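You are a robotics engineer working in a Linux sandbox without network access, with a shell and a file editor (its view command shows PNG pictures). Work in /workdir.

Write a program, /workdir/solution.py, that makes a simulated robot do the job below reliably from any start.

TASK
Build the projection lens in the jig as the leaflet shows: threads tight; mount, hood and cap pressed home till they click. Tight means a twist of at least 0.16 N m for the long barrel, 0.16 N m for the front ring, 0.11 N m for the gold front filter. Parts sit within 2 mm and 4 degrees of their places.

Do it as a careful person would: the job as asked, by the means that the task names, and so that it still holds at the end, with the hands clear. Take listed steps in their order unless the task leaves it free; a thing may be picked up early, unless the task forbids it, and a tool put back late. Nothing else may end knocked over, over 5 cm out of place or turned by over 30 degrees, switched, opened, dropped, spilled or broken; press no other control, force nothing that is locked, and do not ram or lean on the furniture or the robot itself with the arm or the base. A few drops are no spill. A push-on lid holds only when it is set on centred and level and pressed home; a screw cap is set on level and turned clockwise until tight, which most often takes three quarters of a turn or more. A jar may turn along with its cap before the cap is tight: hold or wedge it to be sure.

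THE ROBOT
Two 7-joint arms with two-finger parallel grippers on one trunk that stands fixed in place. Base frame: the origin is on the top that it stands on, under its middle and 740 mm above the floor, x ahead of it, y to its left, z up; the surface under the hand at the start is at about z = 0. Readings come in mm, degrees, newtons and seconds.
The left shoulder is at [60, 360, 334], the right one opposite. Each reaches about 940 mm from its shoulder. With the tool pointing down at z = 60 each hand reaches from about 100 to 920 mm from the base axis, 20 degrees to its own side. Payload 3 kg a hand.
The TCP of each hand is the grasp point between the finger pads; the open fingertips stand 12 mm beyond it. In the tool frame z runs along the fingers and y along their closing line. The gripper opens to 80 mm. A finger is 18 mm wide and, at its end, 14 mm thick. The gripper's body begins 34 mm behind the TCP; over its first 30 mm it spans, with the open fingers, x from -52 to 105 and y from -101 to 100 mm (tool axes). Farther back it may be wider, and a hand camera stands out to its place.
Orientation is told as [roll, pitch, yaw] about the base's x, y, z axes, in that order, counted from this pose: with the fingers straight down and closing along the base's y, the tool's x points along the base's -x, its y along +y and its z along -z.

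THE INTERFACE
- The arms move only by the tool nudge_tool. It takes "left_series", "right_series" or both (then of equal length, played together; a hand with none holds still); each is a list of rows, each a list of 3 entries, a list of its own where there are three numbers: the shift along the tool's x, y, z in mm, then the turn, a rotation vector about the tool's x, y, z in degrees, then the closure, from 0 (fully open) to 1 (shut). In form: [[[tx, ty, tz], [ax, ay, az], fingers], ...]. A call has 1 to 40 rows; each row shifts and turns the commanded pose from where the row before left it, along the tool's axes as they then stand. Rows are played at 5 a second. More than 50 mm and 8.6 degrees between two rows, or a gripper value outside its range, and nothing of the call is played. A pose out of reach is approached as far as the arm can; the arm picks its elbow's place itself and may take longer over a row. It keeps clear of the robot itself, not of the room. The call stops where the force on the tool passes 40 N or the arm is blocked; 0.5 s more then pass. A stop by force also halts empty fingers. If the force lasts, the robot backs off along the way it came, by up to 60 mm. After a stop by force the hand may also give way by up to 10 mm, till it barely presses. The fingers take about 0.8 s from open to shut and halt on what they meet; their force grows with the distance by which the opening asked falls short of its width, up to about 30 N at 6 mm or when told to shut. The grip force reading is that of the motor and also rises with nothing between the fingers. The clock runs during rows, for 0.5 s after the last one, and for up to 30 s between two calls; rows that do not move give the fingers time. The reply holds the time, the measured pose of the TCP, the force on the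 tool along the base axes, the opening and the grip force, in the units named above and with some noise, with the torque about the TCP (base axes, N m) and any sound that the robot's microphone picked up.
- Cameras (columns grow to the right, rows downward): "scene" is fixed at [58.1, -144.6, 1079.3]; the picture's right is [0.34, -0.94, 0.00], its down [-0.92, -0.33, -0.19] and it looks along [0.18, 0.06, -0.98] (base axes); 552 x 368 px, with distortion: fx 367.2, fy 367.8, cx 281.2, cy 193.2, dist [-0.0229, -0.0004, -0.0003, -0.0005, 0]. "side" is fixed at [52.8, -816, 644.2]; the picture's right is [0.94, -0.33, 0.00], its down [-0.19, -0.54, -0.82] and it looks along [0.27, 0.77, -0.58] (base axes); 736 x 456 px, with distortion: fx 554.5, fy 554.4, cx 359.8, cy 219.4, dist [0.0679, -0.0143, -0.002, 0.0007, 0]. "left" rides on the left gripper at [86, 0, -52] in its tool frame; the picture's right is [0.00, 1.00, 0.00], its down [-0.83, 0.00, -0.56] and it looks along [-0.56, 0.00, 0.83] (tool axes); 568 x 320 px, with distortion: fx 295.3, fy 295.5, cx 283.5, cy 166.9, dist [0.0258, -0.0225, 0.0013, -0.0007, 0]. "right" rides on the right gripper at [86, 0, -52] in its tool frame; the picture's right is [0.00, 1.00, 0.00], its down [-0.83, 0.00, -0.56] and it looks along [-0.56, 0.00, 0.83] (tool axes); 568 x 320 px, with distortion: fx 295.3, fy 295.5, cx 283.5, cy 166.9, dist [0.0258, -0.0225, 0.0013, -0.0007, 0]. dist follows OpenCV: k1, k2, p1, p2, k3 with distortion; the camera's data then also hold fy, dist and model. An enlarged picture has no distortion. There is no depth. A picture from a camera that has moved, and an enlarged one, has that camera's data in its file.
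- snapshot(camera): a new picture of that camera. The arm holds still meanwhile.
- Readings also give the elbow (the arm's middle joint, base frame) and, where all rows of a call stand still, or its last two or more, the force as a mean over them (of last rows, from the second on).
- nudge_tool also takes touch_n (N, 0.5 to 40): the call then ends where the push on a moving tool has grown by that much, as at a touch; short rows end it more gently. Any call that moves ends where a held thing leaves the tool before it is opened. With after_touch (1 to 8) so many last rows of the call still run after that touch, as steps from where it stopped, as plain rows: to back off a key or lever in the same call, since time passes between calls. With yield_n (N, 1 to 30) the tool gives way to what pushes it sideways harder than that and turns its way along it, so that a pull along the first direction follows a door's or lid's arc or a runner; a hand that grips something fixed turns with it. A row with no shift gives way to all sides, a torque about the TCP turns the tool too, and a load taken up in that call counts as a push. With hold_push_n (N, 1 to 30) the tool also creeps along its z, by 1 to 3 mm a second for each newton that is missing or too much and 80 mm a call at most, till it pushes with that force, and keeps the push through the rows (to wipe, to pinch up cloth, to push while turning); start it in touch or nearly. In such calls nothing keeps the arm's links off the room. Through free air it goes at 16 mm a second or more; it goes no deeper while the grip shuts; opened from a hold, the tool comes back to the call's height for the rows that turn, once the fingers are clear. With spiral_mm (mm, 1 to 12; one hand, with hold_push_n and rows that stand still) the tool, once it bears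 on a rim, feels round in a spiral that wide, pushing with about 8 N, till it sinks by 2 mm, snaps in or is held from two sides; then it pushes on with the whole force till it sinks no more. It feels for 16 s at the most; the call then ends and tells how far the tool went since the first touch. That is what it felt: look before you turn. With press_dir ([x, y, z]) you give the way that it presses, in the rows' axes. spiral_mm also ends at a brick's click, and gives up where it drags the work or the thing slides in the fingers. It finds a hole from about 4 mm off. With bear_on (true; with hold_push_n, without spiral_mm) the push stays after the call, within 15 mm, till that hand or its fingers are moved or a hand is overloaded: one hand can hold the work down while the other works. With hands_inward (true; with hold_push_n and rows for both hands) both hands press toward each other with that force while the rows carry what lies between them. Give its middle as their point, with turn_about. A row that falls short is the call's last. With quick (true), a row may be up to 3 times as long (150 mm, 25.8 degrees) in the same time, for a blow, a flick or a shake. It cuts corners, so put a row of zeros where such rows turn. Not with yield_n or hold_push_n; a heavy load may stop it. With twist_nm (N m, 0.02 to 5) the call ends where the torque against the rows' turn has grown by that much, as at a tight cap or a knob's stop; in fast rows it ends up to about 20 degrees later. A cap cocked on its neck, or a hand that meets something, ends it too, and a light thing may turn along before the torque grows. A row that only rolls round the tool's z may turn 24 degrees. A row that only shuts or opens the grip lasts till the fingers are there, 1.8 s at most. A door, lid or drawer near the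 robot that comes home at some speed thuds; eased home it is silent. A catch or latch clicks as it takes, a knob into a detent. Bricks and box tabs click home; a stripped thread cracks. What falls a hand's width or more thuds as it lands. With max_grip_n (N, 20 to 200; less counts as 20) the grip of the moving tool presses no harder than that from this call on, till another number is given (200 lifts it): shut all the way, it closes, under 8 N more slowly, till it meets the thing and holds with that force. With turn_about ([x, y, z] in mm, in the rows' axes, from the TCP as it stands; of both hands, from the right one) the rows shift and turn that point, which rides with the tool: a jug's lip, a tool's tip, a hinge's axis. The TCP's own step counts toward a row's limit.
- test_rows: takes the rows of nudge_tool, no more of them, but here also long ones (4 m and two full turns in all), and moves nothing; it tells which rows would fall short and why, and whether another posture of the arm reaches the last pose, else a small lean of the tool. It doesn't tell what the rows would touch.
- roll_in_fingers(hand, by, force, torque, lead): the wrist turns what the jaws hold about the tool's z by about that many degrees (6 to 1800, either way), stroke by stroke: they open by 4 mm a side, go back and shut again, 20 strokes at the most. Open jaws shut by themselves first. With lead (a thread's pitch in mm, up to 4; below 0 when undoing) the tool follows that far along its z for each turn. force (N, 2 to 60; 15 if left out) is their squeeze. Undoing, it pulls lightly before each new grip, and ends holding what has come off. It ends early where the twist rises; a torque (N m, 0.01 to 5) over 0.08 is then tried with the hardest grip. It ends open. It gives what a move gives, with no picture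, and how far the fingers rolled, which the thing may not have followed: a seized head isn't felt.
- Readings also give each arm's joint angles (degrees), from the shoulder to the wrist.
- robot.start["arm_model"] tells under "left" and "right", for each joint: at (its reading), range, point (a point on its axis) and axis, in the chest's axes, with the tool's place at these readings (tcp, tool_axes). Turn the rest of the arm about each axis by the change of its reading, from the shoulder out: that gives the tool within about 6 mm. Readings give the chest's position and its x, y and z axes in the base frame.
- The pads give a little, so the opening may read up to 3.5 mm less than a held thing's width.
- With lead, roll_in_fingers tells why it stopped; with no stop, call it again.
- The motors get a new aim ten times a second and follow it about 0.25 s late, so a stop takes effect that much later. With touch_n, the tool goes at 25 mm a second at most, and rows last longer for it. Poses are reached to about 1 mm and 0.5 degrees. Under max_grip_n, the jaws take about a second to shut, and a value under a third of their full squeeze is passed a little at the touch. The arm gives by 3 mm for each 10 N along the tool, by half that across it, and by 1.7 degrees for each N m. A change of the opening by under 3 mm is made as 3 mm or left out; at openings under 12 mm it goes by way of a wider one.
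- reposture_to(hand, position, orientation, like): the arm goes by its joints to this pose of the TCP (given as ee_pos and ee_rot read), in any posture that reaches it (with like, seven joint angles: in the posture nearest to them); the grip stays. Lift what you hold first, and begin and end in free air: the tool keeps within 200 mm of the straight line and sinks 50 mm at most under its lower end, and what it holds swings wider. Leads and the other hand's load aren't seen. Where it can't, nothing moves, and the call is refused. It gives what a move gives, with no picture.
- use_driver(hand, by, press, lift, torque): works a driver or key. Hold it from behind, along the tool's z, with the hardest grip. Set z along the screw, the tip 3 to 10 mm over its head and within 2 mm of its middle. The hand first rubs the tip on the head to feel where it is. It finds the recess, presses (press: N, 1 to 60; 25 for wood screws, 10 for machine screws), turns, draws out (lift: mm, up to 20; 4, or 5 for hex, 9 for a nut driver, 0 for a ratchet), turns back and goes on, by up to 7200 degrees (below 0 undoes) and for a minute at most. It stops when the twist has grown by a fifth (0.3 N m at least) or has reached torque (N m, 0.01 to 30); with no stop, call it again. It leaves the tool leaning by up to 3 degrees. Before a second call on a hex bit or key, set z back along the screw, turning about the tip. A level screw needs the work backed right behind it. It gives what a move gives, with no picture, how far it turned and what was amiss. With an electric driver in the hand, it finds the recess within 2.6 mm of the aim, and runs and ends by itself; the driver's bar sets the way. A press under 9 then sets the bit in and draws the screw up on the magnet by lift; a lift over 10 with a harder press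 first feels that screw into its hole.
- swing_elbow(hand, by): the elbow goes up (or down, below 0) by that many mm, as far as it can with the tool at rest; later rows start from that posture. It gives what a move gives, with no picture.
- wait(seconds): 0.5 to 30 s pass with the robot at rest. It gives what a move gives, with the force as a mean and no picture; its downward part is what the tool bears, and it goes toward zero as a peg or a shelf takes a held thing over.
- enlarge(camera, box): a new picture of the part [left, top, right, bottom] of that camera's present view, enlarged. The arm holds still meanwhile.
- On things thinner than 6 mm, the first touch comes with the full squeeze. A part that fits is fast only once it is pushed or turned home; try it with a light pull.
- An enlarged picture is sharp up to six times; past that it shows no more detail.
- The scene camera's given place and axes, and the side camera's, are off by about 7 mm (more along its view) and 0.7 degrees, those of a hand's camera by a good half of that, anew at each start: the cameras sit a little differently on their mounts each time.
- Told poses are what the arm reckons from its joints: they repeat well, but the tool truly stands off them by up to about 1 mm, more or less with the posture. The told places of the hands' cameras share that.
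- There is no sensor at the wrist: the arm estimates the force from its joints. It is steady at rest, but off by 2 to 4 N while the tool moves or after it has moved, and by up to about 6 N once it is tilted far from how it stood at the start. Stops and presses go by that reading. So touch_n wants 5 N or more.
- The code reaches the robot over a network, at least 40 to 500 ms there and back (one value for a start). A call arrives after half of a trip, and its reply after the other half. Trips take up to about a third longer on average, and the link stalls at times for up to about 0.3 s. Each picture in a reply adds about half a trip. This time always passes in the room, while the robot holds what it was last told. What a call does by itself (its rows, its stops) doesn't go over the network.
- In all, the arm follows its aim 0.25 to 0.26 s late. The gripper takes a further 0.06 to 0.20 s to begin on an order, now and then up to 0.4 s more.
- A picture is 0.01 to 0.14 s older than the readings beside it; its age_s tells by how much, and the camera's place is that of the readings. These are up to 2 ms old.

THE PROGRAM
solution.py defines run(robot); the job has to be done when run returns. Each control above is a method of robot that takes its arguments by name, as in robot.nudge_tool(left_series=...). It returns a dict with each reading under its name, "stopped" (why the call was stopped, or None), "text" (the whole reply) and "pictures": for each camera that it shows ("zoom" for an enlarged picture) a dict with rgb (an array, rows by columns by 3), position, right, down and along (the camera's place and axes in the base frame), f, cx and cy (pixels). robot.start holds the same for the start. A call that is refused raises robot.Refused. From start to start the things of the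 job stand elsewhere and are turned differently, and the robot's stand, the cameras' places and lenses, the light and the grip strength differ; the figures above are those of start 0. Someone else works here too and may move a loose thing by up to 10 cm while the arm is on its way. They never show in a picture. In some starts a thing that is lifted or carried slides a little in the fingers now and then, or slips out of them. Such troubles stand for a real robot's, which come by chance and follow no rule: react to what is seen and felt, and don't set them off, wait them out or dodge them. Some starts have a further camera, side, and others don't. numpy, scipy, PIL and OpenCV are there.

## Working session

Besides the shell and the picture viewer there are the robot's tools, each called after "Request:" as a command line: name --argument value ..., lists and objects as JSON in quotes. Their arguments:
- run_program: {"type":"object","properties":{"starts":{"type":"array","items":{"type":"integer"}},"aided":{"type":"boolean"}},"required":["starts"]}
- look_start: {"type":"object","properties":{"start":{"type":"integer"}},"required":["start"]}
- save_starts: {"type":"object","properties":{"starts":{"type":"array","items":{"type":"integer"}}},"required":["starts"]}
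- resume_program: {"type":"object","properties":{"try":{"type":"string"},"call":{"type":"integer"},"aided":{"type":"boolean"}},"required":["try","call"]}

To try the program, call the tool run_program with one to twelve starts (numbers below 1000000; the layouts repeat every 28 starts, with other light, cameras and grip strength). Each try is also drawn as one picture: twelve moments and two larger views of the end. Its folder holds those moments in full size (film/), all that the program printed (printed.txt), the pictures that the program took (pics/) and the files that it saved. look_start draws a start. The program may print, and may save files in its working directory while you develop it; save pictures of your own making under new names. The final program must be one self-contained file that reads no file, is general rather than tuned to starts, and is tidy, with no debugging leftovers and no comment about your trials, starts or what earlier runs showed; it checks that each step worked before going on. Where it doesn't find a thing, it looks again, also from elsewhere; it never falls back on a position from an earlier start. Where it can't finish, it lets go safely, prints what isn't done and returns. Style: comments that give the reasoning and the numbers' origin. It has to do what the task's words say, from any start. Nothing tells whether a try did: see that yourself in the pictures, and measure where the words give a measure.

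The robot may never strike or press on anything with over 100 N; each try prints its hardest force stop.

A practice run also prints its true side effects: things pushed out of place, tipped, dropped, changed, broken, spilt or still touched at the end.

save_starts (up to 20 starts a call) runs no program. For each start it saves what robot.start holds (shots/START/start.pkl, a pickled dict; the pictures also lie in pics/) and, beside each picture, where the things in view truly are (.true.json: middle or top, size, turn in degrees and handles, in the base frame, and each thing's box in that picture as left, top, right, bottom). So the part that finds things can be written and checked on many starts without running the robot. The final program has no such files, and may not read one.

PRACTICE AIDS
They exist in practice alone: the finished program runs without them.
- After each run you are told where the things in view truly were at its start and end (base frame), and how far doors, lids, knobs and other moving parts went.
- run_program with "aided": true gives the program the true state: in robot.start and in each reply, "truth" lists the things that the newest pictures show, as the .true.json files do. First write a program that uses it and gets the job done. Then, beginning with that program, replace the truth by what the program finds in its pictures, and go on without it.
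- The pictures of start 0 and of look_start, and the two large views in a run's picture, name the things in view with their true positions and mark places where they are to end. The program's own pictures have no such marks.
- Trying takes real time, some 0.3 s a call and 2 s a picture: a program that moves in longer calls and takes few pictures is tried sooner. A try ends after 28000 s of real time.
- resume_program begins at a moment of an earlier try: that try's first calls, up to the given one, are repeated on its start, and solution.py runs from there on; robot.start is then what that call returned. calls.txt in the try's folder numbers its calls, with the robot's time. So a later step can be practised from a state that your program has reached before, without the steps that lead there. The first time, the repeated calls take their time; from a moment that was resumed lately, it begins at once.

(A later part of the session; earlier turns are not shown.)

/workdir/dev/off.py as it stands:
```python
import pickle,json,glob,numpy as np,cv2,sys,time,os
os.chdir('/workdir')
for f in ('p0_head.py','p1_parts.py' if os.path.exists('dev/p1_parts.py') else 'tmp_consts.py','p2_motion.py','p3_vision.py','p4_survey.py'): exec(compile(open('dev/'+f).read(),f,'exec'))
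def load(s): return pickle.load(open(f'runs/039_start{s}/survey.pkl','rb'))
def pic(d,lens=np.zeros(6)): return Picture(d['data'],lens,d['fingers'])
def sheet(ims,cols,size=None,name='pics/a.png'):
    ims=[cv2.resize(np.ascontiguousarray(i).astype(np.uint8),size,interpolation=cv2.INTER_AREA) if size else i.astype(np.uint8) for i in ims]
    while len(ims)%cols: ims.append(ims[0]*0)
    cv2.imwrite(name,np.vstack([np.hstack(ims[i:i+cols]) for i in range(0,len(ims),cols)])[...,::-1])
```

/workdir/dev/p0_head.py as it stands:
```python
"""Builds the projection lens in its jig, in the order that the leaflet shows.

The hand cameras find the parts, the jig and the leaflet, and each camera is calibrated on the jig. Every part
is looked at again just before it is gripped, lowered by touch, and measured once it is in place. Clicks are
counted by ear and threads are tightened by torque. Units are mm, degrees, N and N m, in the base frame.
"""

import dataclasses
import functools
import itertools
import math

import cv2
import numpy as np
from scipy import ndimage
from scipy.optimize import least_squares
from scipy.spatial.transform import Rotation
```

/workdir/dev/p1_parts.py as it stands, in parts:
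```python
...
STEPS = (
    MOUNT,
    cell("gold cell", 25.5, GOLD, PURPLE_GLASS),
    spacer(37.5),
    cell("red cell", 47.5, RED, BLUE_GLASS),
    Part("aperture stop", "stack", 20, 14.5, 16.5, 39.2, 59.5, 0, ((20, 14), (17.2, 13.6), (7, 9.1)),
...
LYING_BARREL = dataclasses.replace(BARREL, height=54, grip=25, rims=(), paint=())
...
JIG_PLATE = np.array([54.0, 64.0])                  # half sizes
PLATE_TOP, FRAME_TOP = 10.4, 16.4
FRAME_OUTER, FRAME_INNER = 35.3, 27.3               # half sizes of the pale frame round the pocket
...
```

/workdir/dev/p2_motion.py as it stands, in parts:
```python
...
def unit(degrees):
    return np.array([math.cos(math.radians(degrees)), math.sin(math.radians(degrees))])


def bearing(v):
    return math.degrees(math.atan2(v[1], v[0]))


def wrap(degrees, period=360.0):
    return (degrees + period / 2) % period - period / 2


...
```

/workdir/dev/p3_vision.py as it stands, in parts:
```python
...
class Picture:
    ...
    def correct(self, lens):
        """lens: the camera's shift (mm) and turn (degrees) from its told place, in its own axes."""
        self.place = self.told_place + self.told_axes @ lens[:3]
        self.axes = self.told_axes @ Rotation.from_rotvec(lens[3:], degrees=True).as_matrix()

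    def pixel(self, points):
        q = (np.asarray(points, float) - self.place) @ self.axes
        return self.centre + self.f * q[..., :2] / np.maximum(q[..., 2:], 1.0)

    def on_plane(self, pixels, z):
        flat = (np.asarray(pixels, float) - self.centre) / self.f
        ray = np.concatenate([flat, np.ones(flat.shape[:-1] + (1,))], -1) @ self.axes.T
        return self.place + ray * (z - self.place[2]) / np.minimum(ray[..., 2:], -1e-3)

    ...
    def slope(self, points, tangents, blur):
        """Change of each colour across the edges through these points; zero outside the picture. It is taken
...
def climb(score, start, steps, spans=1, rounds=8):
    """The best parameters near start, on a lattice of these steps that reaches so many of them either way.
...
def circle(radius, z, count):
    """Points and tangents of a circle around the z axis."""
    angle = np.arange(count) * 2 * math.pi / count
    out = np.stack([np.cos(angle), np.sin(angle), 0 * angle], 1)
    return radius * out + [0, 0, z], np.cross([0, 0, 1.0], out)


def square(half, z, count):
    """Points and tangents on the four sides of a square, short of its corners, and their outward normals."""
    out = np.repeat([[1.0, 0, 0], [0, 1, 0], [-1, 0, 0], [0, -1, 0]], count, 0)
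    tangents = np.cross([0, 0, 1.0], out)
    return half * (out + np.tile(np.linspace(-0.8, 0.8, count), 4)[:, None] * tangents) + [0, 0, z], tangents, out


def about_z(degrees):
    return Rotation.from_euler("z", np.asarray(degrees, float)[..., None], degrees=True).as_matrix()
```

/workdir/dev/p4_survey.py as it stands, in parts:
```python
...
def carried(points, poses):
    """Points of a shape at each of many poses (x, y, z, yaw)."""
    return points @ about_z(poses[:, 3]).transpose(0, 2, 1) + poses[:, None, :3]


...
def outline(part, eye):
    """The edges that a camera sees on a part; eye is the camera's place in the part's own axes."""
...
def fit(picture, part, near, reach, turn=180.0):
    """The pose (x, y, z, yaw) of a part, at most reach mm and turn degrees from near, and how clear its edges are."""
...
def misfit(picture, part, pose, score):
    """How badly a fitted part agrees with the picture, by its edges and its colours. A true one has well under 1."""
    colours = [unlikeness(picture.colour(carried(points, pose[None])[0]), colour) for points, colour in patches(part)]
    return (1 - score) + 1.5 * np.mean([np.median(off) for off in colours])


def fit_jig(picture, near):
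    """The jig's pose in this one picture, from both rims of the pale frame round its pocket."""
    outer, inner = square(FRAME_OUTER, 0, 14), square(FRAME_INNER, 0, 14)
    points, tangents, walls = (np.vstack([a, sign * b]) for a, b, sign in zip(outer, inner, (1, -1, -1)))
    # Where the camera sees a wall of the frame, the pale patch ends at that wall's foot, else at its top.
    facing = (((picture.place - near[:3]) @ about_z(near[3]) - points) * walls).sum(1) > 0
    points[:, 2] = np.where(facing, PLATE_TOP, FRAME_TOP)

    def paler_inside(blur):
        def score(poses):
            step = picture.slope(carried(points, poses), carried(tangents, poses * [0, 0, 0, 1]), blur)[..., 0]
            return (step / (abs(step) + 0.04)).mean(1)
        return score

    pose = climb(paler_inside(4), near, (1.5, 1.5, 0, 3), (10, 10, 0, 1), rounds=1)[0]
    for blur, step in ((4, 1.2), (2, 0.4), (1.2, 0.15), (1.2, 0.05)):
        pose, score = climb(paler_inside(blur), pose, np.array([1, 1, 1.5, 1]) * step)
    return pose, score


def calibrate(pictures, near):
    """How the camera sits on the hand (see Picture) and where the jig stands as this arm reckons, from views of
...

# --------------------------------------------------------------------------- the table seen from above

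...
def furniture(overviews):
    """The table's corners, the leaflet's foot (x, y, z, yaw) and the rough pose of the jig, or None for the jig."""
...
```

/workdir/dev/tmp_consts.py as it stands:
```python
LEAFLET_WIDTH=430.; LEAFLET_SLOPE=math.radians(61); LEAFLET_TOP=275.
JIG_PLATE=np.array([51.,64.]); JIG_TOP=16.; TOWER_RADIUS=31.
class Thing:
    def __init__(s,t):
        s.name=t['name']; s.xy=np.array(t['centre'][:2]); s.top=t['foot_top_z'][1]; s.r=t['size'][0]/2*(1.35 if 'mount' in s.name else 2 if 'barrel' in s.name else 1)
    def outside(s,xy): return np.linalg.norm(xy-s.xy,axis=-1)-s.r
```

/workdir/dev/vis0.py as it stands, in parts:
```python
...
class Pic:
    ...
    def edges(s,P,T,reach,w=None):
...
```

```bash
cd /workdir; cat dev/x_s.py dev/x_common.py; cat dev/mk.sh
```

```text
def picture(arm,around=None,half=50):
    box=[0,0,568,320]
    if around is not None:
        q=arm.axes.T@(np.array(around,float)-arm.at)-CAMERA_AT; a=math.radians(CAMERA_TILT)
        z=q@[-math.sin(a),0,math.cos(a)]; u=283.5+295.3*q[1]/z; v=166.9+295.3*(q@[-math.cos(a),0,-math.sin(a)])/z
        hh=min(159,max(27,half*295.3/z)); w=hh*568/320
        u=np.clip(u,w,568-w); v=np.clip(v,hh,320-hh); box=[int(u-w),int(v-hh),int(u+w),int(v+hh)]
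    r=arm.robot.enlarge(camera=arm.name,box=box); d=r['pictures']['zoom']
    f=finger_points(arm.width); f=(arm.at+f@arm.axes.T).reshape(2,-1,3)
    return Picture(d,arm.lens,f),dict(data=d,arm=arm.name,fingers=f,truth=r.get('truth'))
def run(robot):
    L,R=Arm(robot,'left'),Arm(robot,'right'); out=[]; T=robot.start['truth']
    for a in (L,R): a.line(raised(a.aim,340),np.array([500,480*a.side,350,0,0.]),step=45)
    jig=[]
    for a in (L,R):
        for x,y,l in ((540,330,20),(420,400,36),(300,140,40),(470,40,25)):
            a.line(np.array([x,y*a.side,330,0,l],float),step=45); p,d=picture(a); out.append(dict(d,tag='over'))
            for xy,half in blobs(p):
                if half>42: jig.append(xy)
                elif np.hypot(*xy)>60: out.append(dict(picture(a,[*xy,15],58)[1],tag='part',xy=xy,half=half))
        if a is R:
            r=robot.enlarge(camera='scene',box=[0,0,552,368]); out.append(dict(data=r['pictures']['zoom'],tag='scene'))
        a.line(np.array([500,480*a.side,350,0,0.]),step=45)
    J=np.median(jig,0); log(J,len(jig),len(out))
    for a in (L,R):
        az=bearing(J-a.base)
        for d,yaw,lean in ((200,0,0),(170,70,0),(170,140,0),(230,70,20),(170,0,25),(170,-70,0)):
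            g=view([*J,14],d,az-a.side*yaw,lean); a.line(raised(a.aim,max(a.aim[2],130)),raised(g,max(g[2],130)),g,step=45); out.append(dict(picture(a,[*J,14],60)[1],tag='jig',J=J)); log(a.name,g,a.at)
        a.line(raised(a.aim,250),np.array([*J,300,0,0.]),step=45)
        if a is R:
            a.line(np.array([520,J[1],310,0,0.]),step=45); out.append(dict(picture(a)[1],tag='leaf')); a.line(np.array([*J,330,0,0.]),step=45)
        a.line(np.array([500,480*a.side,350,0,0.]),step=45)
    pickle.dump((out,T),open('survey.pkl','wb'))

import pickle
LOG=open('log.txt','w')
def log(*a):
    print(*[np.round(x,2).tolist() if isinstance(x,np.ndarray) else round(x,2) if isinstance(x,float) else x for x in a],file=LOG,flush=True)
def travel(room,arm,goal,load=None,without=(),need=6):
    for way in itertools.islice(arm.ways(arm.aim,goal),12):
        if room.clearance(arm,densified([arm.aim]+way,20,10),arm.opening,load,without)>need and arm.reaches(way):
            return arm.line(*way,step=45)
    log('no way',goal); return False
def view(target,dist,yaw,lean):
    R=tool_axes([0,0,0,yaw,lean]); a=math.radians(CAMERA_TILT-6)
    return np.r_[np.array(target)-R@(CAMERA_AT+dist*np.array([-math.sin(a),0,math.cos(a)])),yaw,lean]
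SHOTS=[]
def zoomat(arm,c,half,tag=None):
    q=arm.axes.T@(np.array(c,float)-arm.at)-CAMERA_AT; a=math.radians(CAMERA_TILT)
    z=q@[-math.sin(a),0,math.cos(a)]; u=283.5+295.3*q[1]/z; v=166.9+295.3*(q@[-math.cos(a),0,-math.sin(a)])/z
    hh=min(159,max(27,half*295.3/z)); w=hh*568/320
    u=np.clip(u,w,568-w); v=np.clip(v,hh,320-hh)
    d=arm.robot.enlarge(camera=arm.name,box=[int(u-w),int(v-hh),int(u+w),int(v+hh)])
    p=Picture(d['pictures']['zoom'],arm.lens); p.truth=d.get('truth')
    if tag: SHOTS.append(dict(tag=tag,arm=arm.name,data=d['pictures']['zoom'],lens=arm.lens,at=arm.at,axes=arm.axes,truth=p.truth)); pickle.dump(SHOTS,open('shots.pkl','wb'))
    return p
RIM={'cell':[(19.9,15.8),(19.3,16.5),(17.6,16.5),(16.8,15.6),(13.8,11.6)],'spacer':[(19.9,13.8),(19.3,14.5),(17.6,14.5),(16.8,13.6)],'stop':[(19.9,13.8),(19.3,14.5),(16.8,13.6),(6.9,9.3)],
 'aperture ring':[(23.8,15.2),(26.8,15.7)],'orange':[(23.7,10.8),(26.8,11.2)],'focus':[(27.5,43.3),(23.8,42.7)],'mount':[(19.9,19.3),(17.6,20),(16.8,19.2),(12.5,15)],
 'front ring':[(26.8,20.8),(23.1,20.5),(17.8,16.3)],'filter':[(20.9,13),(25.7,13)],'hood':[(29.3,27.7),(26.2,27.4)],'cap':[(28.7,14.1),(22.7,14.6)],'barrel':[(23.3,94.5),(18,94.5)]}
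def rim_of(name): return [v for k,v in RIM.items() if k in name][0]
def fit_rim(p,name,xyz,free_z=False):
    P,T=map(np.vstack,zip(*[circle(r,z) for r,z in rim_of(name)])); x=np.array(xyz,float)[:3 if free_z else 2]
    for blur,st,span in((3,1.,3),(2,.5,1),(1,.25,1),(1,.08,1)):
        x,s=climb(lambda X:p.edge(P+(X if free_z else np.c_[X,np.full(len(X),xyz[2])])[:,None],T,blur).mean(1),x,st,span)
    return x,s
def fit_yaw(p,xyz,yaw):
    P,T,_=square(27,27,5); x=np.array([yaw],float)
    for blur,st,span in((3,1.,4),(1,.3,2),(1,.1,1)):
        x,s=climb(lambda X:p.edge(P@about_z(X[:,0]).transpose(0,2,1)+xyz,T@about_z(X[:,0]).transpose(0,2,1),blur).mean(1),x,st,span)
    return x[0]
def st(arm,tag):
    r=arm.reply; log(tag,'at',arm.at,'y',bearing(arm.axes[:,1])-90,'aim',arm.aim[:3],'F',arm.force,'Tz',r[arm.name+'_torque'][2],'w',arm.width,'|',extra(r['text']))
def extra(t):
    keys=('time_s','left_','right_','chest','right joints','left joints','stops so')
    return ' / '.join(l for l in t.split('\n') if l.strip() and not l.startswith(keys)).replace('the force on the tool changed by as much as was asked; the commanded pose now lies on the row\'s line, as far along as the tool got','TOUCH')[:330]
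#!/bin/sh
cd /workdir/dev; cat p0_head.py tmp_consts.py p2_motion.py p3_vision.py p4_survey.py x_common.py "$@" > ../solution.py; python3 -m py_compile ../solution.py
```

```bash
cd /workdir; cat t11.py; python3 - <<'E'
import re
s=open('dev/p3_vision.py').read()
s=s.replace('''    return Rotation.from_euler("z", np.asarray(degrees, float)[..., None], degrees=True).as_matrix()''','''    """The matrix of a turn about z, or one for each of many turns."""
    c, s = np.cos(np.radians(degrees)), np.sin(np.radians(degrees))
    return np.stack([c, -s, 0 * c, s, c, 0 * c, 0 * c, 0 * c, 0 * c + 1], -1).reshape(np.shape(degrees) + (3, 3))''')
open('dev/p3_vision.py','w').write(s)
E
time python3 t11.py 2>&1 | tail -80
```

```text
exec(open('dev/off.py').read())
NAME={'gold lens cell':'gold cell','red lens cell':'red cell','green lens cell':'green cell','blue lens cell':'blue cell','ribbed focus ring':'focus ring','square lens mount':'square mount','white lens cap':'white cap'}
_m=misfit; REC=[]
def misfit(p,part,pose,score):
    c=_m(p,part,pose,score); REC.append((part,pose,c,score)); return c
TR={};FA={}
for s in range(100,110):
    S,T=load(s); t0=time.time(); ov=[pic(d) for d in S if d['tag']=='over']
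    table,leaf,jig=furniture(ov); t1=time.time(); lens={}
    for h in('left','right'):
        lens[h],J,rms=calibrate([pic(d) for d in S if d['tag']=='jig' and d['arm']==h],jig)
    t2=time.time(); REC.clear()
    things=identify([(pic(d,lens[d['arm']]),d['xy'],d['half']) for d in S if d['tag']=='part'],STEPS)
    err=[]
    for t in T:
        n=NAME.get(t['name'],t['name']); m=[th for th in things if th.part and th.part.name==n]
        if not m: print('MISSING',n); continue
        th=min(m,key=lambda th:np.linalg.norm(th.pose[:2]-t['centre'][:2])); e=np.linalg.norm(th.pose[:2]-t['centre'][:2]); err.append(e)
        if e>5: print('OFF',n,e)
        if 'barrel' in n: by=wrap(th.pose[3]-t['yaw'])
        if 'mount' in n: my=wrap(th.pose[3]-t['yaw'],90)
    for part,pose,c,sc in REC:
        t=min(T,key=lambda t:np.linalg.norm(pose[:2]-t['centre'][:2])); n=NAME.get(t['name'],t['name'])
        if n==part.name and part is not BARREL: TR.setdefault(n,[]).append(c)
        else: FA.setdefault(part.name+('|' if part is BARREL else ''),[]).append((round(float(c),2),n[:9]))
    print(s,table.round().ravel(),leaf.round(1),jig,J.round(1),'%.2f'%rms,len(things),'emax %.1f by %.1f my %.1f'%(max(err),by,my),'t %.1f %.1f %.1f'%(t1-t0,t2-t1,time.time()-t2))
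for n in FA: print(n.ljust(18),np.percentile(TR[n],(50,90,100)).round(2) if n in TR else '',sorted(FA[n])[:3])
100 [ -28. -536.  772.  692.] [5.66e+02 7.60e+01 0.00e+00 5.00e-01] [390.  78.   0.   0.] [391.1  80.3   0.   -0.4] 0.15 16 emax 4.4 by 0.1 my -0.8 t 1.0 0.6 10.5
101 [ -26. -688.  730.  544.] [ 492.  -106.     0.    -3.5] [340. -78.   0.   0.] [ 3.395e+02 -6.870e+01 -6.000e-01 -2.000e-01] 0.10 16 emax 4.1 by -0.1 my -0.2 t 1.0 0.7 9.0
102 [ -26. -736.  776.  496.] [ 568. -120.    0.    0.] [ 393. -119.    0.    0.] [ 3.89e+02 -1.20e+02 -9.00e-01  2.00e-01] 0.12 16 emax 2.8 by 0.4 my -0.7 t 1.0 0.7 9.3
OFF spacer ring 6.025615019478167
OFF lens hood 5.279473409358091
103 [ -26. -632.  774.  590.] [ 5.72e+02 -2.20e+01  0.00e+00  5.00e-01] [395. -20.   0.   3.] [ 3.914e+02 -2.000e+01  3.000e-01 -5.000e-01] 0.43 16 emax 6.0 by -0.4 my -0.2 t 1.0 0.7 10.6
OFF spacer ring 5.153647046727038
OFF red cell 6.107280389844102
OFF aperture ring 5.096063882047805
OFF orange trim ring 7.508616033892625
OFF square mount 5.55266602633369
OFF lens hood 5.035517160575233
104 [ -28. -634.  770.  590.] [ 5.68e+02 -2.20e+01  0.00e+00  5.00e-01] [388. -18.   0.   0.] [ 3.89e+02 -2.08e+01 -0.00e+00 -3.00e-01] 0.46 16 emax 7.5 by 0.5 my 0.4 t 0.9 0.7 10.0
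OFF gold cell 6.3516739902729995
OFF spacer ring 5.369516815342517
OFF focus ring 286.71958832681355
OFF lens hood 289.1775577018645
105 [ -28. -746.  778.  490.] [ 5.72e+02 -1.24e+02  0.00e+00 -5.00e-01] [ 392. -121.    0.    0.] [ 390.7 -118.7    0.7   -0.8] 0.33 16 emax 289.2 by -0.5 my -0.4 t 1.0 0.7 9.4
106 [ -28. -632.  770.  594.] [562.  -4.   0.   1.] [387. -20.   0.   3.] [ 3.886e+02 -1.980e+01  3.000e-01  2.000e-01] 0.46 16 emax 3.9 by -1.0 my 0.4 t 0.9 0.6 10.1
OFF square mount 5.508920039354373
107 [ -26. -744.  774.  494.] [ 5.74e+02 -1.22e+02  0.00e+00  5.00e-01] [ 396. -117.    0.    0.] [ 3.887e+02 -1.196e+02  3.000e-01 -5.000e-01] 0.37 16 emax 5.5 by -0.4 my -0.4 t 1.0 0.8 10.0
108 [ -28. -592.  730.  650.] [5.22e+02 2.80e+01 0.00e+00 5.00e-01] [343.  30.   0.   0.] [340.9  29.3  -0.6  -0. ] 0.10 16 emax 4.9 by -0.6 my -0.4 t 1.0 0.7 10.9
109 [ -30. -634.  772.  594.] [568.  26.   0.   1.] [388. -26.   0.   0.] [ 3.895e+02 -1.840e+01 -1.000e+00 -3.000e-01] 0.12 16 emax 3.3 by -0.3 my 0.5 t 1.1 0.7 11.4
square mount       [0.31 0.4  0.43] [(1.1, 'spacer ri'), (1.1, 'spacer ri'), (1.13, 'spacer ri')]
gold cell          [0.35 0.55 0.78] [(1.06, 'green cel'), (1.08, 'green cel'), (1.09, 'green cel')]
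spacer ring        [0.28 0.41 0.5 ] [(0.62, 'square mo'), (0.65, 'square mo'), (0.66, 'square mo')]
red cell           [0.47 0.66 1.01] [(1.31, 'spacer ri'), (1.31, 'spacer ri'), (1.32, 'square mo')]
aperture stop      [0.39 0.44 0.48] [(0.77, 'long barr'), (0.78, 'long barr'), (0.81, 'long barr')]
green cell         [0.48 0.57 0.78] [(0.95, 'gold cell'), (0.96, 'gold cell'), (0.97, 'gold cell')]
blue cell          [0.42 0.49 0.82] [(1.33, 'spacer ri'), (1.34, 'spacer ri'), (1.34, 'spacer ri')]
long barrel|        [(0.59, 'front rin'), (0.63, 'front rin'), (0.76, 'front rin')]
orange trim ring   [0.45 0.89 1.07] [(0.89, 'aperture '), (0.9, 'aperture '), (0.9, 'aperture ')]
focus ring         [0.5  0.64 0.85] [(0.59, 'lens hood'), (0.64, 'lens hood'), (0.67, 'lens hood')]
front ring         [0.38 0.46 1.1 ] [(0.77, 'long barr'), (0.83, 'long barr'), (0.84, 'long barr')]
gold front filter  [0.32 0.83 1.39] [(1.75, 'orange tr'), (1.76, 'orange tr'), (1.77, 'orange tr')]
lens hood          [0.5  0.57 1.16] [(0.46, 'focus rin'), (0.48, 'focus rin'), (0.54, 'focus rin')]
white cap          [0.4  0.45 0.51] [(0.75, 'square mo'), (0.82, 'square mo'), (0.83, 'square mo')]
long barrel        [0.51 1.09 1.98] [(1.22, 'lens hood'), (1.29, 'front rin'), (1.31, 'square mo')]
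aperture ring      [0.22 0.3  0.44] [(0.94, 'square mo'), (0.94, 'square mo'), (0.96, 'square mo')]
real	1m58.878s
user	1m51.613s
sys	0m5.215s
```

```bash
cd /workdir; cat > t12.py <<'E'
exec(open('dev/off.py').read())
np.set_printoptions(suppress=True,linewidth=200)
ims=[]
for s in (103,104,107):
    S,T=load(s); ov=[pic(d) for d in S if d['tag']=='over']
    table,leaf,jig=furniture(ov)
    for h in('left','right'):
        P=[pic(d) for d in S if d['tag']=='jig' and d['arm']==h]
        fits=[fit_jig(p,jig) for p in P]
        for p,(pose,sc) in zip(P,fits):
            im=p.rgb.astype(np.uint8).copy()
            for half in (FRAME_OUTER,FRAME_INNER):
                for u in p.pixel(carried(square(half,FRAME_TOP,14)[0],pose[None])[0]): cv2.circle(im,tuple(map(int,u)),2,(255,0,0),-1)
            if h=='right': ims.append(im)
        lens,J,rms=calibrate(P,jig)
        print(s,h,lens.round(2),J.round(1),round(rms,2),[ (p.round(1).tolist(),round(float(sc),2)) for p,sc in fits])
sheet(ims,3,(426,240))
E
python3 t12.py
```

```text
103 left [ 0.04 -4.31 -5.74 -0.55  0.06 -0.15] [390.5 -19.6  -0.1   0.2] 0.22 [([393.8, -24.0, -4.0, -0.1], 0.71), ([387.8, -24.2, -3.7, 0.2], 0.6), ([385.9, -18.6, -1.3, 0.2], 0.52), ([388.8, -22.4, -5.5, 0.0], 0.81), ([393.0, -22.2, -5.9, 0.0], 0.82), ([396.0, -17.7, -4.4, 0.0], 0.75)]
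103 right [ 0.04 -1.92 -4.22  0.07 -0.06  0.29] [391.4 -20.    0.3  -0.5] 0.43 [([394.8, -16.5, -3.5, -0.2], 0.74), ([389.3, -16.4, -2.9, -0.3], 0.6), ([389.2, -19.8, 2.1, 0.0], 0.48), ([389.8, -17.1, -4.4, -0.2], 0.81), ([393.3, -18.0, -5.1, -0.1], 0.82), ([395.9, -21.8, -3.2, -0.2], 0.73)]
104 left [ -1.44   2.38 -10.23   0.    -0.09   0.08] [390.2 -20.8   0.2  -0.2] 0.11 [([394.2, -22.7, -9.9, -0.1], 0.71), ([389.8, -25.0, -9.5, 0.2], 0.65), ([386.6, -21.8, -9.2, -0.3], 0.57), ([391.7, -21.8, -10.4, -0.1], 0.82), ([391.0, -19.2, -10.6, -0.1], 0.82), ([393.1, -17.7, -10.1, -0.0], 0.75)]
104 right [ 0.86 -2.44  0.04 -0.52 -0.51  0.36] [389.  -20.8  -0.   -0.3] 0.46 [([389.2, -19.6, -0.7, 0.4], 0.73), ([388.0, -20.7, -0.1, 0.1], 0.63), ([390.6, -20.8, 5.4, 0.4], 0.57), ([387.8, -21.0, -0.2, 0.2], 0.82), ([389.4, -20.0, -0.8, 0.3], 0.82), ([390.3, -20.5, -0.1, 0.3], 0.73)]
107 left [-2.45 -1.88 -8.58  0.53 -0.07  0.26] [ 389.  -120.3   -0.6    0.1] 0.13 [([395.4, -125.8, -5.8, 0.2], 0.71), ([386.3, -128.2, -6.2, 0.4], 0.66), ([381.0, -120.5, -5.4, 0.1], 0.54), ([387.7, -126.8, -8.2, 0.4], 0.83), ([394.1, -122.7, -9.0, 0.4], 0.83), ([395.8, -115.8, -6.1, 0.3], 0.75)]
107 right [ 2.27 -1.65  2.56 -0.38  0.48  0.36] [ 388.7 -119.6    0.3   -0.5] 0.37 [([390.4, -123.3, 1.9, -0.5], 0.73), ([392.5, -119.8, 2.3, -0.5], 0.67), ([391.7, -116.0, 6.8, -0.3], 0.5), ([393.0, -118.8, 2.4, -0.4], 0.82), ([391.0, -122.6, 2.1, -0.4], 0.82), ([386.3, -122.3, 1.7, -0.6], 0.75)]
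```

View /workdir/pics/a.png

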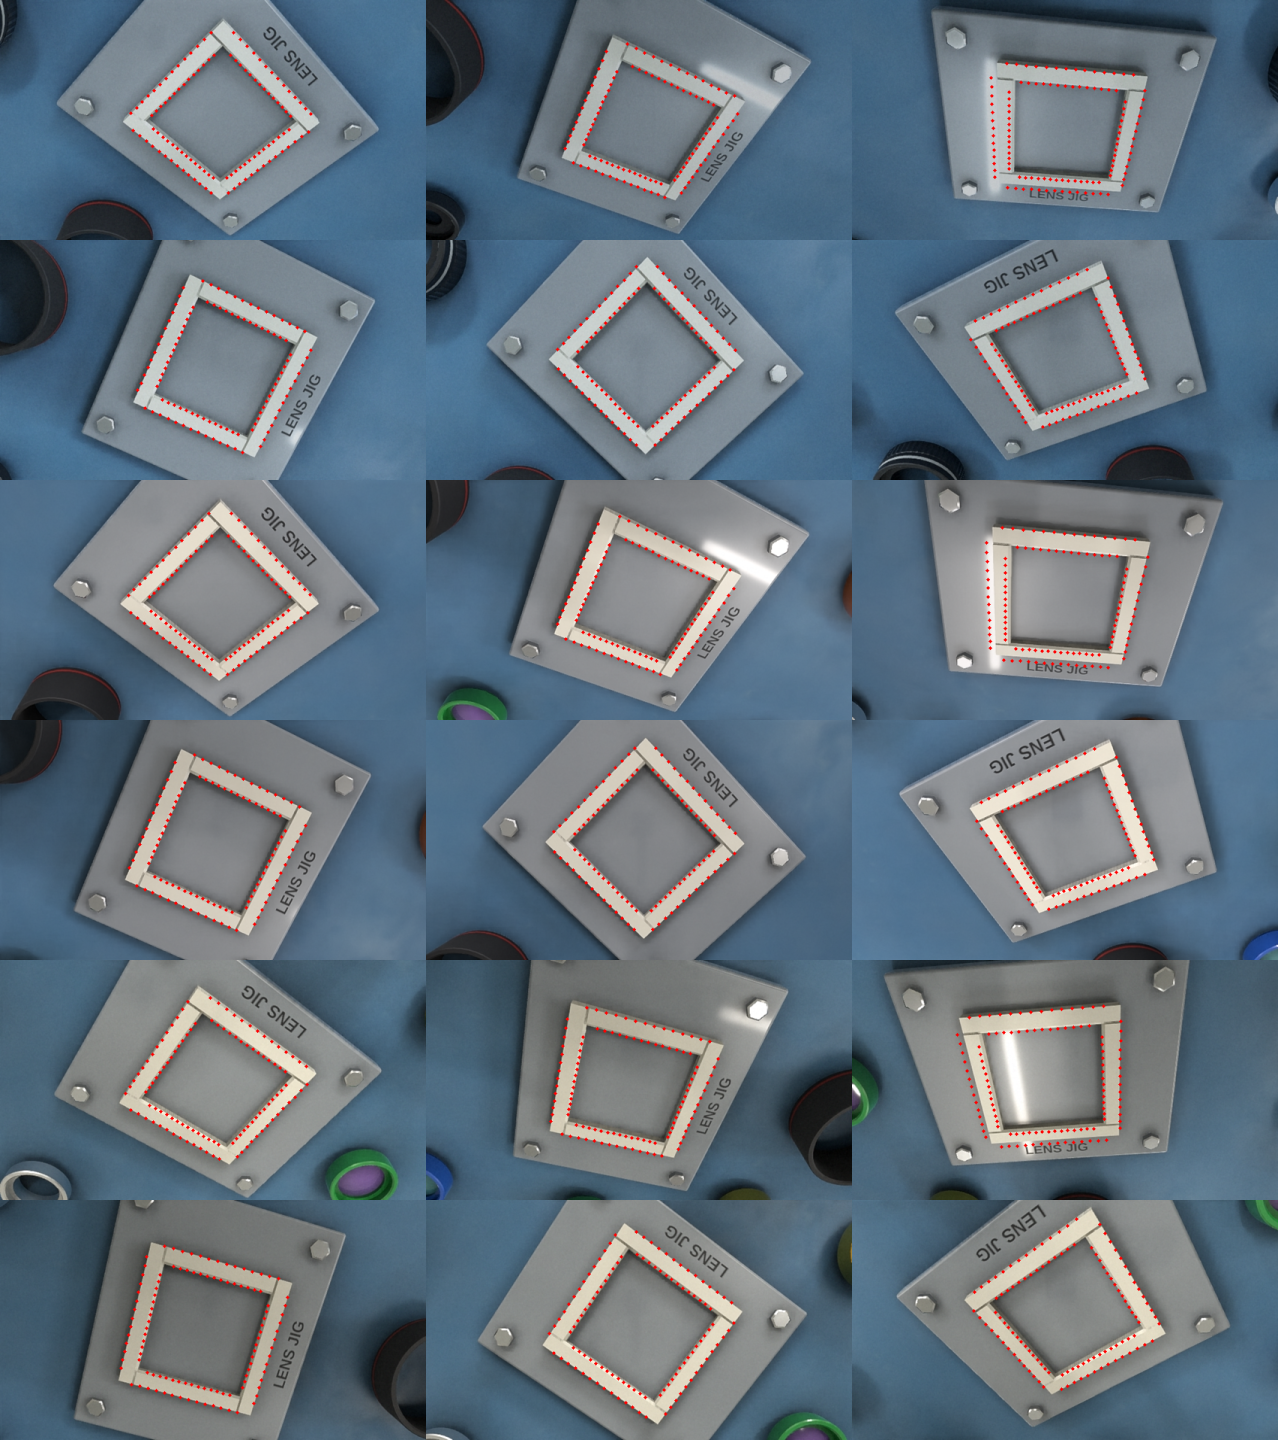

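```bash
cd /workdir; python3 - <<'E'
s=open('dev/p4_survey.py').read()
a=s.index('def fit_jig'); b=s.index('# --------------------------------------------------------------------------- the table seen')
new='''def fit_jig(picture, near, reach):
    """The jig's pose in this one picture, at most reach mm from near, from the rims of the pale frame round its pocket."""
    outer, inner = square(FRAME_OUTER, FRAME_TOP, 20), square(FRAME_INNER, FRAME_TOP, 20)
    points, tangents, walls = (np.vstack([a, sign * b]) for a, b, sign in zip(outer, inner, (1, -1, -1)))
    points[:, 2] = FRAME_TOP
    # A wall that the camera sees may be lit or in shade. Only the rims that hide their walls are sure edges.
    sure = (((picture.place - near[:3]) @ about_z(near[3]) - points) * walls).sum(1) < 0

    def paler_inside(blur):
        def score(poses):
            step = picture.slope(carried(points[sure], poses), carried(tangents[sure], poses * [0, 0, 0, 1]), blur)[..., 0]
            return (step / (abs(step) + 0.04)).mean(1)
        return score

    pose = near
    if reach > 2:
        pose = climb(paler_inside(4), pose, (1.5, 1.5, 4, 3), (reach / 1.5, reach / 1.5, 3, 1), rounds=1)[0]
        pose = climb(paler_inside(4), pose, (1.2, 1.2, 1.8, 1.2))[0]
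    for blur, step in ((2, 0.4), (1.2, 0.15), (1.2, 0.05)):
        pose, score = climb(paler_inside(blur), pose, np.array([1, 1, 1.5, 1]) * step)
    return pose, score


def calibrate(pictures, near):
    """How the camera sits on the hand (see Picture) and where the jig stands as this arm reckons, from views of
    the jig from several sides: only the true mounting makes them all agree. Also the remaining error, in mm."""
    def errors(guess, views):
        lens, jig, scale = guess[:6], guess[6:10], guess[10]
        found = [0.02 * lens[:3], 0.2 * lens[3:], [30 * scale]]        # all are known to be small
        for picture, place, side in views:
            picture.correct(lens)
            off = (jig[:3] + [0, 0, FRAME_TOP] - picture.place) @ picture.axes - place * (1 + scale)
            ray = place / np.linalg.norm(place)
            found += [off - 0.6 * ray * (off @ ray), [0.7 * wrap(bearing(picture.axes @ side) - jig[3])]]  # depth is vaguer
        return np.concatenate(found)

    guess = np.r_[np.zeros(6), near, 0]
    for reach in (15, 2):           # the second round starts from the first one's result, which glints cannot lead astray
        views = []
        for picture in pictures:
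            picture.correct(guess[:6])
            pose, score = fit_jig(picture, guess[6:10], reach)
            if score > 0.4:
                views.append((picture, (pose[:3] + [0, 0, FRAME_TOP] - picture.place) @ picture.axes,
                              np.r_[unit(pose[3]), 0] @ picture.axes))
        if len(views) < 4:
            return np.zeros(6), near, math.inf
        best = least_squares(errors, guess, loss="soft_l1", f_scale=0.3, args=(views,))
        guess = best.x
    return guess[:6], guess[6:10], math.sqrt(np.mean(best.fun ** 2))


'''
open('dev/p4_survey.py','w').write(s[:a]+new+s[b:])
E
cat > t12.py <<'E'
exec(open('dev/off.py').read())
np.set_printoptions(suppress=True,linewidth=200)
OUT={}
for s in range(100,110):
    S,T=load(s); ov=[pic(d) for d in S if d['tag']=='over']
    table,leaf,jig=furniture(ov)
    for h in('left','right'):
        P=[pic(d) for d in S if d['tag']=='jig' and d['arm']==h]
        t=time.time(); lens,J,rms=calibrate(P,jig); t=time.time()-t
        fits=[fit_jig(p,J,2) for p in P]; OUT[s,h]=lens,J
        print(s,h[0],lens.round(2),J.round(1),round(rms,2),np.array([sc for p,sc in fits]).round(2),np.array([np.linalg.norm(p[:3]-J[:3]) for p,sc in fits]).round(1),'%.1f'%t)
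pickle.dump(OUT,open('cal2.pkl','wb'))
E
python3 t12.py
```

```text
100 l [ 1.45 -0.18 -0.01 -0.3   0.06 -0.11] [390.7  80.2  -1.2  -0.1] 0.08 [0.79 0.8  0.73 0.83 0.82 0.8 ] [0.8 0.1 0.  0.6 0.3 0.8] 1.0
100 r [ 2.07  3.83  2.    0.26 -0.   -0.26] [391.2  80.1  -1.6   0.2] 0.09 [0.81 0.76 0.74 0.83 0.82 0.81] [1.  0.2 0.  0.2 0.2 0.4] 1.0
101 l [ 4.71 -5.45  3.06  0.01 -0.35  0.06] [340.1 -69.7  -0.9  -0. ] 0.1 [0.82 0.79 0.78 0.84 0.84 0.82] [0.6 0.1 0.1 0.2 0.4 0.6] 1.0
101 r [ 2.19  1.96 -1.23 -0.08  0.53 -0.49] [339.6 -68.9  -1.7   0.3] 0.09 [0.83 0.82 0.76 0.85 0.84 0.82] [0.9 0.2 0.2 0.2 0.3 0.2] 1.0
102 l [ 0.4   0.75  6.6   0.17 -0.06  0.  ] [ 389.8 -120.5   -1.2   -0.1] 0.09 [0.83 0.81 0.8  0.85 0.85 0.84] [0.9 0.5 0.2 0.1 0.2 0.2] 1.0
102 r [-0.5  -0.79  0.86  0.23  0.24 -0.1 ] [ 389.1 -120.1   -2.     0.4] 0.11 [0.82 0.83 0.73 0.84 0.83 0.8 ] [1.  0.2 0.1 0.4 0.1 0.6] 1.0
103 l [-0.16 -3.96 -5.25 -0.43  0.1   0.4 ] [390.7 -19.5  -1.4  -0.4] 0.11 [0.82 0.77 0.74 0.84 0.84 0.83] [0.5 0.1 0.2 0.4 0.7 0.2] 1.0
103 r [ 0.1  -0.95 -3.96  0.35 -0.1  -0.02] [391.7 -20.1  -1.1  -0.2] 0.23 [0.83 0.79 0.57 0.84 0.83 0.82] [0.3 0.9 2.5 0.9 1.1 0.8] 1.1
104 l [-1.28  2.23 -9.84 -0.02 -0.14  0.12] [390.2 -20.7  -1.2  -0.3] 0.09 [0.81 0.79 0.75 0.83 0.84 0.82] [0.5 0.2 0.4 0.3 0.2 0.2] 1.0
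104 r [ 1.31 -1.52  0.56 -0.26 -0.65  0.14] [389.3 -20.8  -1.3   0. ] 0.29 [0.82 0.8  0.64 0.84 0.84 0.82] [0.3 0.6 3.3 0.5 1.1 0.3] 1.0
105 l [ 0.75 -1.93  0.32  0.26  0.27 -0.12] [ 389.6 -119.7   -0.9    0.1] 0.08 [0.81 0.79 0.77 0.84 0.83 0.82] [0.7 0.1 0.3 0.5 0.3 0.8] 1.0
105 r [ 2.9  -2.27  5.74 -0.14 -0.06  0.02] [ 390.9 -118.8   -0.5   -0.6] 0.11 [0.83 0.84 0.73 0.86 0.85 0.82] [1.1 0.4 0.4 0.4 0.1 0.6] 1.0
106 l [-3.62  1.37 -2.25 -0.19  0.13  0.13] [389.8 -20.4  -1.7   0.2] 0.11 [0.81 0.8  0.74 0.84 0.84 0.82] [1.5 0.4 0.3 0.8 0.2 0.7] 1.0
106 r [ 2.13 -2.35 -5.45 -0.39  0.02  0.02] [388.9 -19.9  -1.3   0.3] 0.22 [0.82 0.81 0.58 0.84 0.84 0.81] [0.1 1.  2.2 0.8 1.  0.2] 1.0
107 l [-2.3  -2.07 -8.2   0.49 -0.11  0.09] [ 389.  -120.3   -1.9    0.1] 0.12 [0.83 0.81 0.79 0.85 0.85 0.84] [0.8 0.1 0.  0.4 0.6 0.2] 1.0
107 r [ 2.07 -0.61  2.86 -0.02  0.52 -0.2 ] [ 388.9 -119.8   -1.2   -0.1] 0.08 [0.82 0.83 0.72 0.84 0.84 0.81] [0.8 0.2 0.1 0.3 0.4 0.1] 0.9
108 l [ 2.28 -1.86  1.86 -0.03 -0.49  0.39] [340.9  29.6  -0.9  -0.7] 0.24 [0.83 0.81 0.75 0.85 0.85 0.82] [0.8 0.3 0.2 0.3 1.3 0.5] 0.9
108 r [ 0.29 -1.5  10.18  0.18  0.08 -0.27] [341.   29.2  -1.6   0.3] 0.08 [0.83 0.77 0.79 0.84 0.84 0.82] [0.5 0.2 0.1 0.1 0.3 0.4] 0.9
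109 l [3.65 0.87 6.36 0.2  0.06 0.09] [389.4 -19.6  -1.2   0.3] 0.06 [0.81 0.8  0.78 0.84 0.83 0.82] [0.9 0.2 0.5 0.8 0.4 0.4] 0.9
109 r [ 3.8   2.14  0.41 -0.   -0.19 -0.11] [389.5 -18.4  -2.1   0. ] 0.11 [0.81 0.82 0.77 0.84 0.83 0.81] [1.4 0.5 0.4 0.7 0.2 0.2] 1.0
```

```bash
cd /workdir; python3 - <<'E'
s=open('dev/p4_survey.py').read()
old=s[s.index("        views = []\n"):s.index("        if len(views) < 4:")]
new='''        for picture in pictures:
            picture.correct(guess[:6])
        fits = [(picture, *fit_jig(picture, guess[6:10], reach)) for picture in pictures]
        clear = max(0.4, 0.8 * max(score for _, _, score in fits))
        views = [(picture, (pose[:3] + [0, 0, FRAME_TOP] - picture.place) @ picture.axes, np.r_[unit(pose[3]), 0] @ picture.axes)
                 for picture, pose, score in fits if score > clear]
'''
open('dev/p4_survey.py','w').write(s.replace(old,new))
s=open('dev/p1_parts.py').read()
open('dev/p1_parts.py','w').write(s.replace("PLATE_TOP, FRAME_TOP = 10.4, 16.4","FRAME_TOP = 15.1"))
E
python3 t12.py | awk '{print}' | cut -c1-110
cat > t13.py <<'E'
exec(open('dev/off.py').read())
np.set_printoptions(suppress=True,linewidth=200)
NAME={'gold lens cell':'gold cell','red lens cell':'red cell','green lens cell':'green cell','blue lens cell':'blue cell','ribbed focus ring':'focus ring','square lens mount':'square mount','white lens cap':'white cap'}
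CAL=pickle.load(open('cal2.pkl','rb')); PART={p.name:p for p in STEPS}; PART['long barrel']=LYING_BARREL
E={}; bad=[]
for s in range(100,110):
    S,T=load(s)
    for d in S:
        if d['tag']!='part': continue
        t=min(T,key=lambda t:np.linalg.norm(d['xy']-t['centre'][:2])); part=PART[NAME.get(t['name'],t['name'])]
        lens,J=CAL[s,d['arm']]; p=pic(d,lens)
        middle=p.on_plane(p.pixel([*d['xy'],10.0]),part.height/2)
        pose,sc=fit(p,part,np.r_[middle[:2],J[2],0],45 if part is LYING_BARREL else 10)
        e=pose[:2]-t['centre'][:2]; u=pose[:2]-p.place[:2]; r=np.linalg.norm(u); u/=r
        m=misfit(p,part,pose,sc)
        E.setdefault(part.name,[]).append((e@u,e@[-u[1],u[0]],r,m,np.linalg.norm(middle[:2]-t['centre'][:2])))
        if np.linalg.norm(e)>4.5 or m>0.85:
            im=p.rgb.astype(np.uint8).copy()
            for q in p.pixel(carried(outline(part,(p.place-pose[:3])@about_z(pose[3]))[0],pose[None])[0]): cv2.circle(im,tuple(map(int,q)),1,(255,0,0),-1)
            cv2.putText(im,'%d %s %.1f r%d m%.2f'%(s,part.name[:8],np.linalg.norm(e),r,m),(5,30),0,1,(255,255,0),2); bad.append(im)
for n,v in E.items():
    v=np.array(v); print(n.ljust(18),len(v),'radial',np.percentile(v[:,0],(5,50,95)).round(1),'tang',np.percentile(v[:,1],(5,50,95)).round(1),'seed',np.percentile(v[:,4],(50,95,100)).round(1))
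print(len(bad)); sheet(bad[:35],5,(284,160))
E
python3 t13.py
```

```text
100 l [ 1.46 -0.21  0.09 -0.3   0.05 -0.07] [390.7  80.2   0.1  -0.1] 0.08 [0.79 0.8  0.73 0.83 0.82 0.8 ] [0.
100 r [ 2.1   3.86  1.99  0.27 -0.   -0.31] [391.2  80.1  -0.3   0.3] 0.09 [0.81 0.76 0.74 0.83 0.82 0.81] [1.
101 l [ 4.68 -5.52  3.18 -0.01 -0.34  0.07] [340.1 -69.7   0.3  -0. ] 0.1 [0.82 0.79 0.78 0.84 0.84 0.82] [0.6
101 r [ 2.19  1.99 -1.2  -0.07  0.54 -0.48] [339.6 -68.9  -0.4   0.3] 0.1 [0.83 0.82 0.76 0.85 0.84 0.82] [0.9
102 l [ 0.31  0.69  6.57  0.16 -0.03 -0.03] [ 389.8 -120.5    0.1   -0.1] 0.1 [0.83 0.81 0.8  0.85 0.85 0.84] 
102 r [-0.56 -0.76  0.86  0.24  0.26 -0.11] [ 389.1 -120.1   -0.6    0.4] 0.11 [0.82 0.83 0.73 0.84 0.83 0.8 ]
103 l [-0.15 -4.03 -5.41 -0.47  0.09  0.4 ] [390.7 -19.5  -0.   -0.4] 0.11 [0.82 0.77 0.74 0.84 0.84 0.83] [0.
103 r [-0.83 -0.52 -4.78  0.49  0.13 -0.05] [391.7 -20.3   0.1  -0.1] 0.05 [0.83 0.79 0.57 0.84 0.83 0.82] [0.
104 l [-1.32  2.19 -9.73 -0.03 -0.14  0.19] [390.2 -20.7   0.1  -0.4] 0.09 [0.81 0.79 0.75 0.83 0.84 0.82] [0.
104 r [ 0.21 -1.38  0.03 -0.17 -0.36  0.01] [389.3 -21.1  -0.2   0.2] 0.08 [0.82 0.8  0.64 0.84 0.84 0.82] [0.
105 l [ 0.74 -1.8   0.26  0.29  0.27 -0.12] [ 389.6 -119.7    0.5    0.1] 0.08 [0.81 0.79 0.77 0.84 0.83 0.82]
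105 r [ 2.88 -2.21  5.84 -0.12 -0.05  0.02] [ 390.9 -118.8    0.8   -0.6] 0.11 [0.83 0.84 0.73 0.86 0.85 0.82]
106 l [-3.69  1.36 -2.22 -0.19  0.15  0.12] [389.8 -20.4  -0.4   0.2] 0.1 [0.81 0.8  0.74 0.84 0.84 0.82] [1.3
106 r [ 1.25 -2.4  -5.67 -0.35  0.25 -0.05] [388.9 -20.1  -0.2   0.5] 0.09 [0.82 0.79 0.57 0.84 0.84 0.81] [0.
107 l [-2.24 -2.13 -8.1   0.47 -0.12  0.08] [ 389.  -120.3   -0.6    0.2] 0.12 [0.83 0.81 0.79 0.85 0.85 0.84]
107 r [ 2.03 -0.69  2.96 -0.04  0.54 -0.22] [ 388.9 -119.8    0.1   -0.1] 0.08 [0.82 0.83 0.72 0.84 0.84 0.81]
108 l [ 2.32 -1.88  1.69 -0.04 -0.5   0.38] [340.9  29.6   0.4  -0.7] 0.24 [0.83 0.81 0.75 0.85 0.85 0.82] [0.
108 r [ 0.28 -1.46 10.11  0.18  0.08 -0.28] [341.   29.2  -0.3   0.3] 0.08 [0.83 0.77 0.79 0.84 0.84 0.82] [0.
109 l [3.64 0.89 6.25 0.2  0.06 0.11] [389.4 -19.6   0.1   0.2] 0.06 [0.81 0.8  0.78 0.84 0.83 0.82] [0.9 0.3 
109 r [ 3.86  2.22  0.39  0.02 -0.21 -0.14] [389.5 -18.4  -0.7   0. ] 0.1 [0.81 0.82 0.77 0.84 0.83 0.81] [1.4
aperture ring      30 radial [-3.7 -0.6  1.3] tang [-2.3 -0.3  1.8] seed [ 4.7 11.3 13.3]
red cell           25 radial [-3.7 -0.   1.2] tang [-2.  -0.2  2.2] seed [3.9 7.8 8.6]
gold cell          36 radial [-2.3 -0.2  1.8] tang [-3.5  0.1  2.2] seed [4.  8.1 8.7]
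blue cell          35 radial [-2.1 -0.2  1.7] tang [-1.9  0.5  2.7] seed [ 4.7 10.2 11.8]
lens hood          36 radial [-19.2  -0.2   2.4] tang [-1.9  0.1  2.1] seed [ 4.5 26.7 32.5]
square mount       32 radial [-2.5  0.1  2.2] tang [-2.9  0.2  1.5] seed [ 3.8 10.3 11.7]
green cell         35 radial [-2.1 -0.3  1.3] tang [-2.8 -0.2  1.8] seed [3.6 9.7 9.7]
white cap          21 radial [-2.4  0.3  1.8] tang [-1.8 -0.3  1.1] seed [ 4.5 12.3 13.8]
focus ring         26 radial [-4.4 -0.7  1.4] tang [-1.8  0.7  2. ] seed [ 7.4 12.5 16. ]
spacer ring        62 radial [-3. -0.  2.] tang [-2.2  0.2  2.3] seed [ 3.9  9.1 12.2]
orange trim ring   20 radial [-3.7 -0.8  1. ] tang [-1.4  0.1  1.9] seed [3.9 8.1 8.1]
front ring         32 radial [-11.   -0.8   2.7] tang [-2.1  0.5  2.7] seed [ 4.3 20.5 29.1]
aperture stop      32 radial [-3.2 -0.4  1.5] tang [-3.1  0.   1.7] seed [ 4.2 10.  11.2]
long barrel        37 radial [-3.5 -0.9  1.6] tang [-9.7  0.3  3.1] seed [18.8 36.2 37.5]
gold front filter  24 radial [-4.  -0.6  1.1] tang [-2.1  0.3  2.2] seed [3.3 7.4 8.2]
40
```

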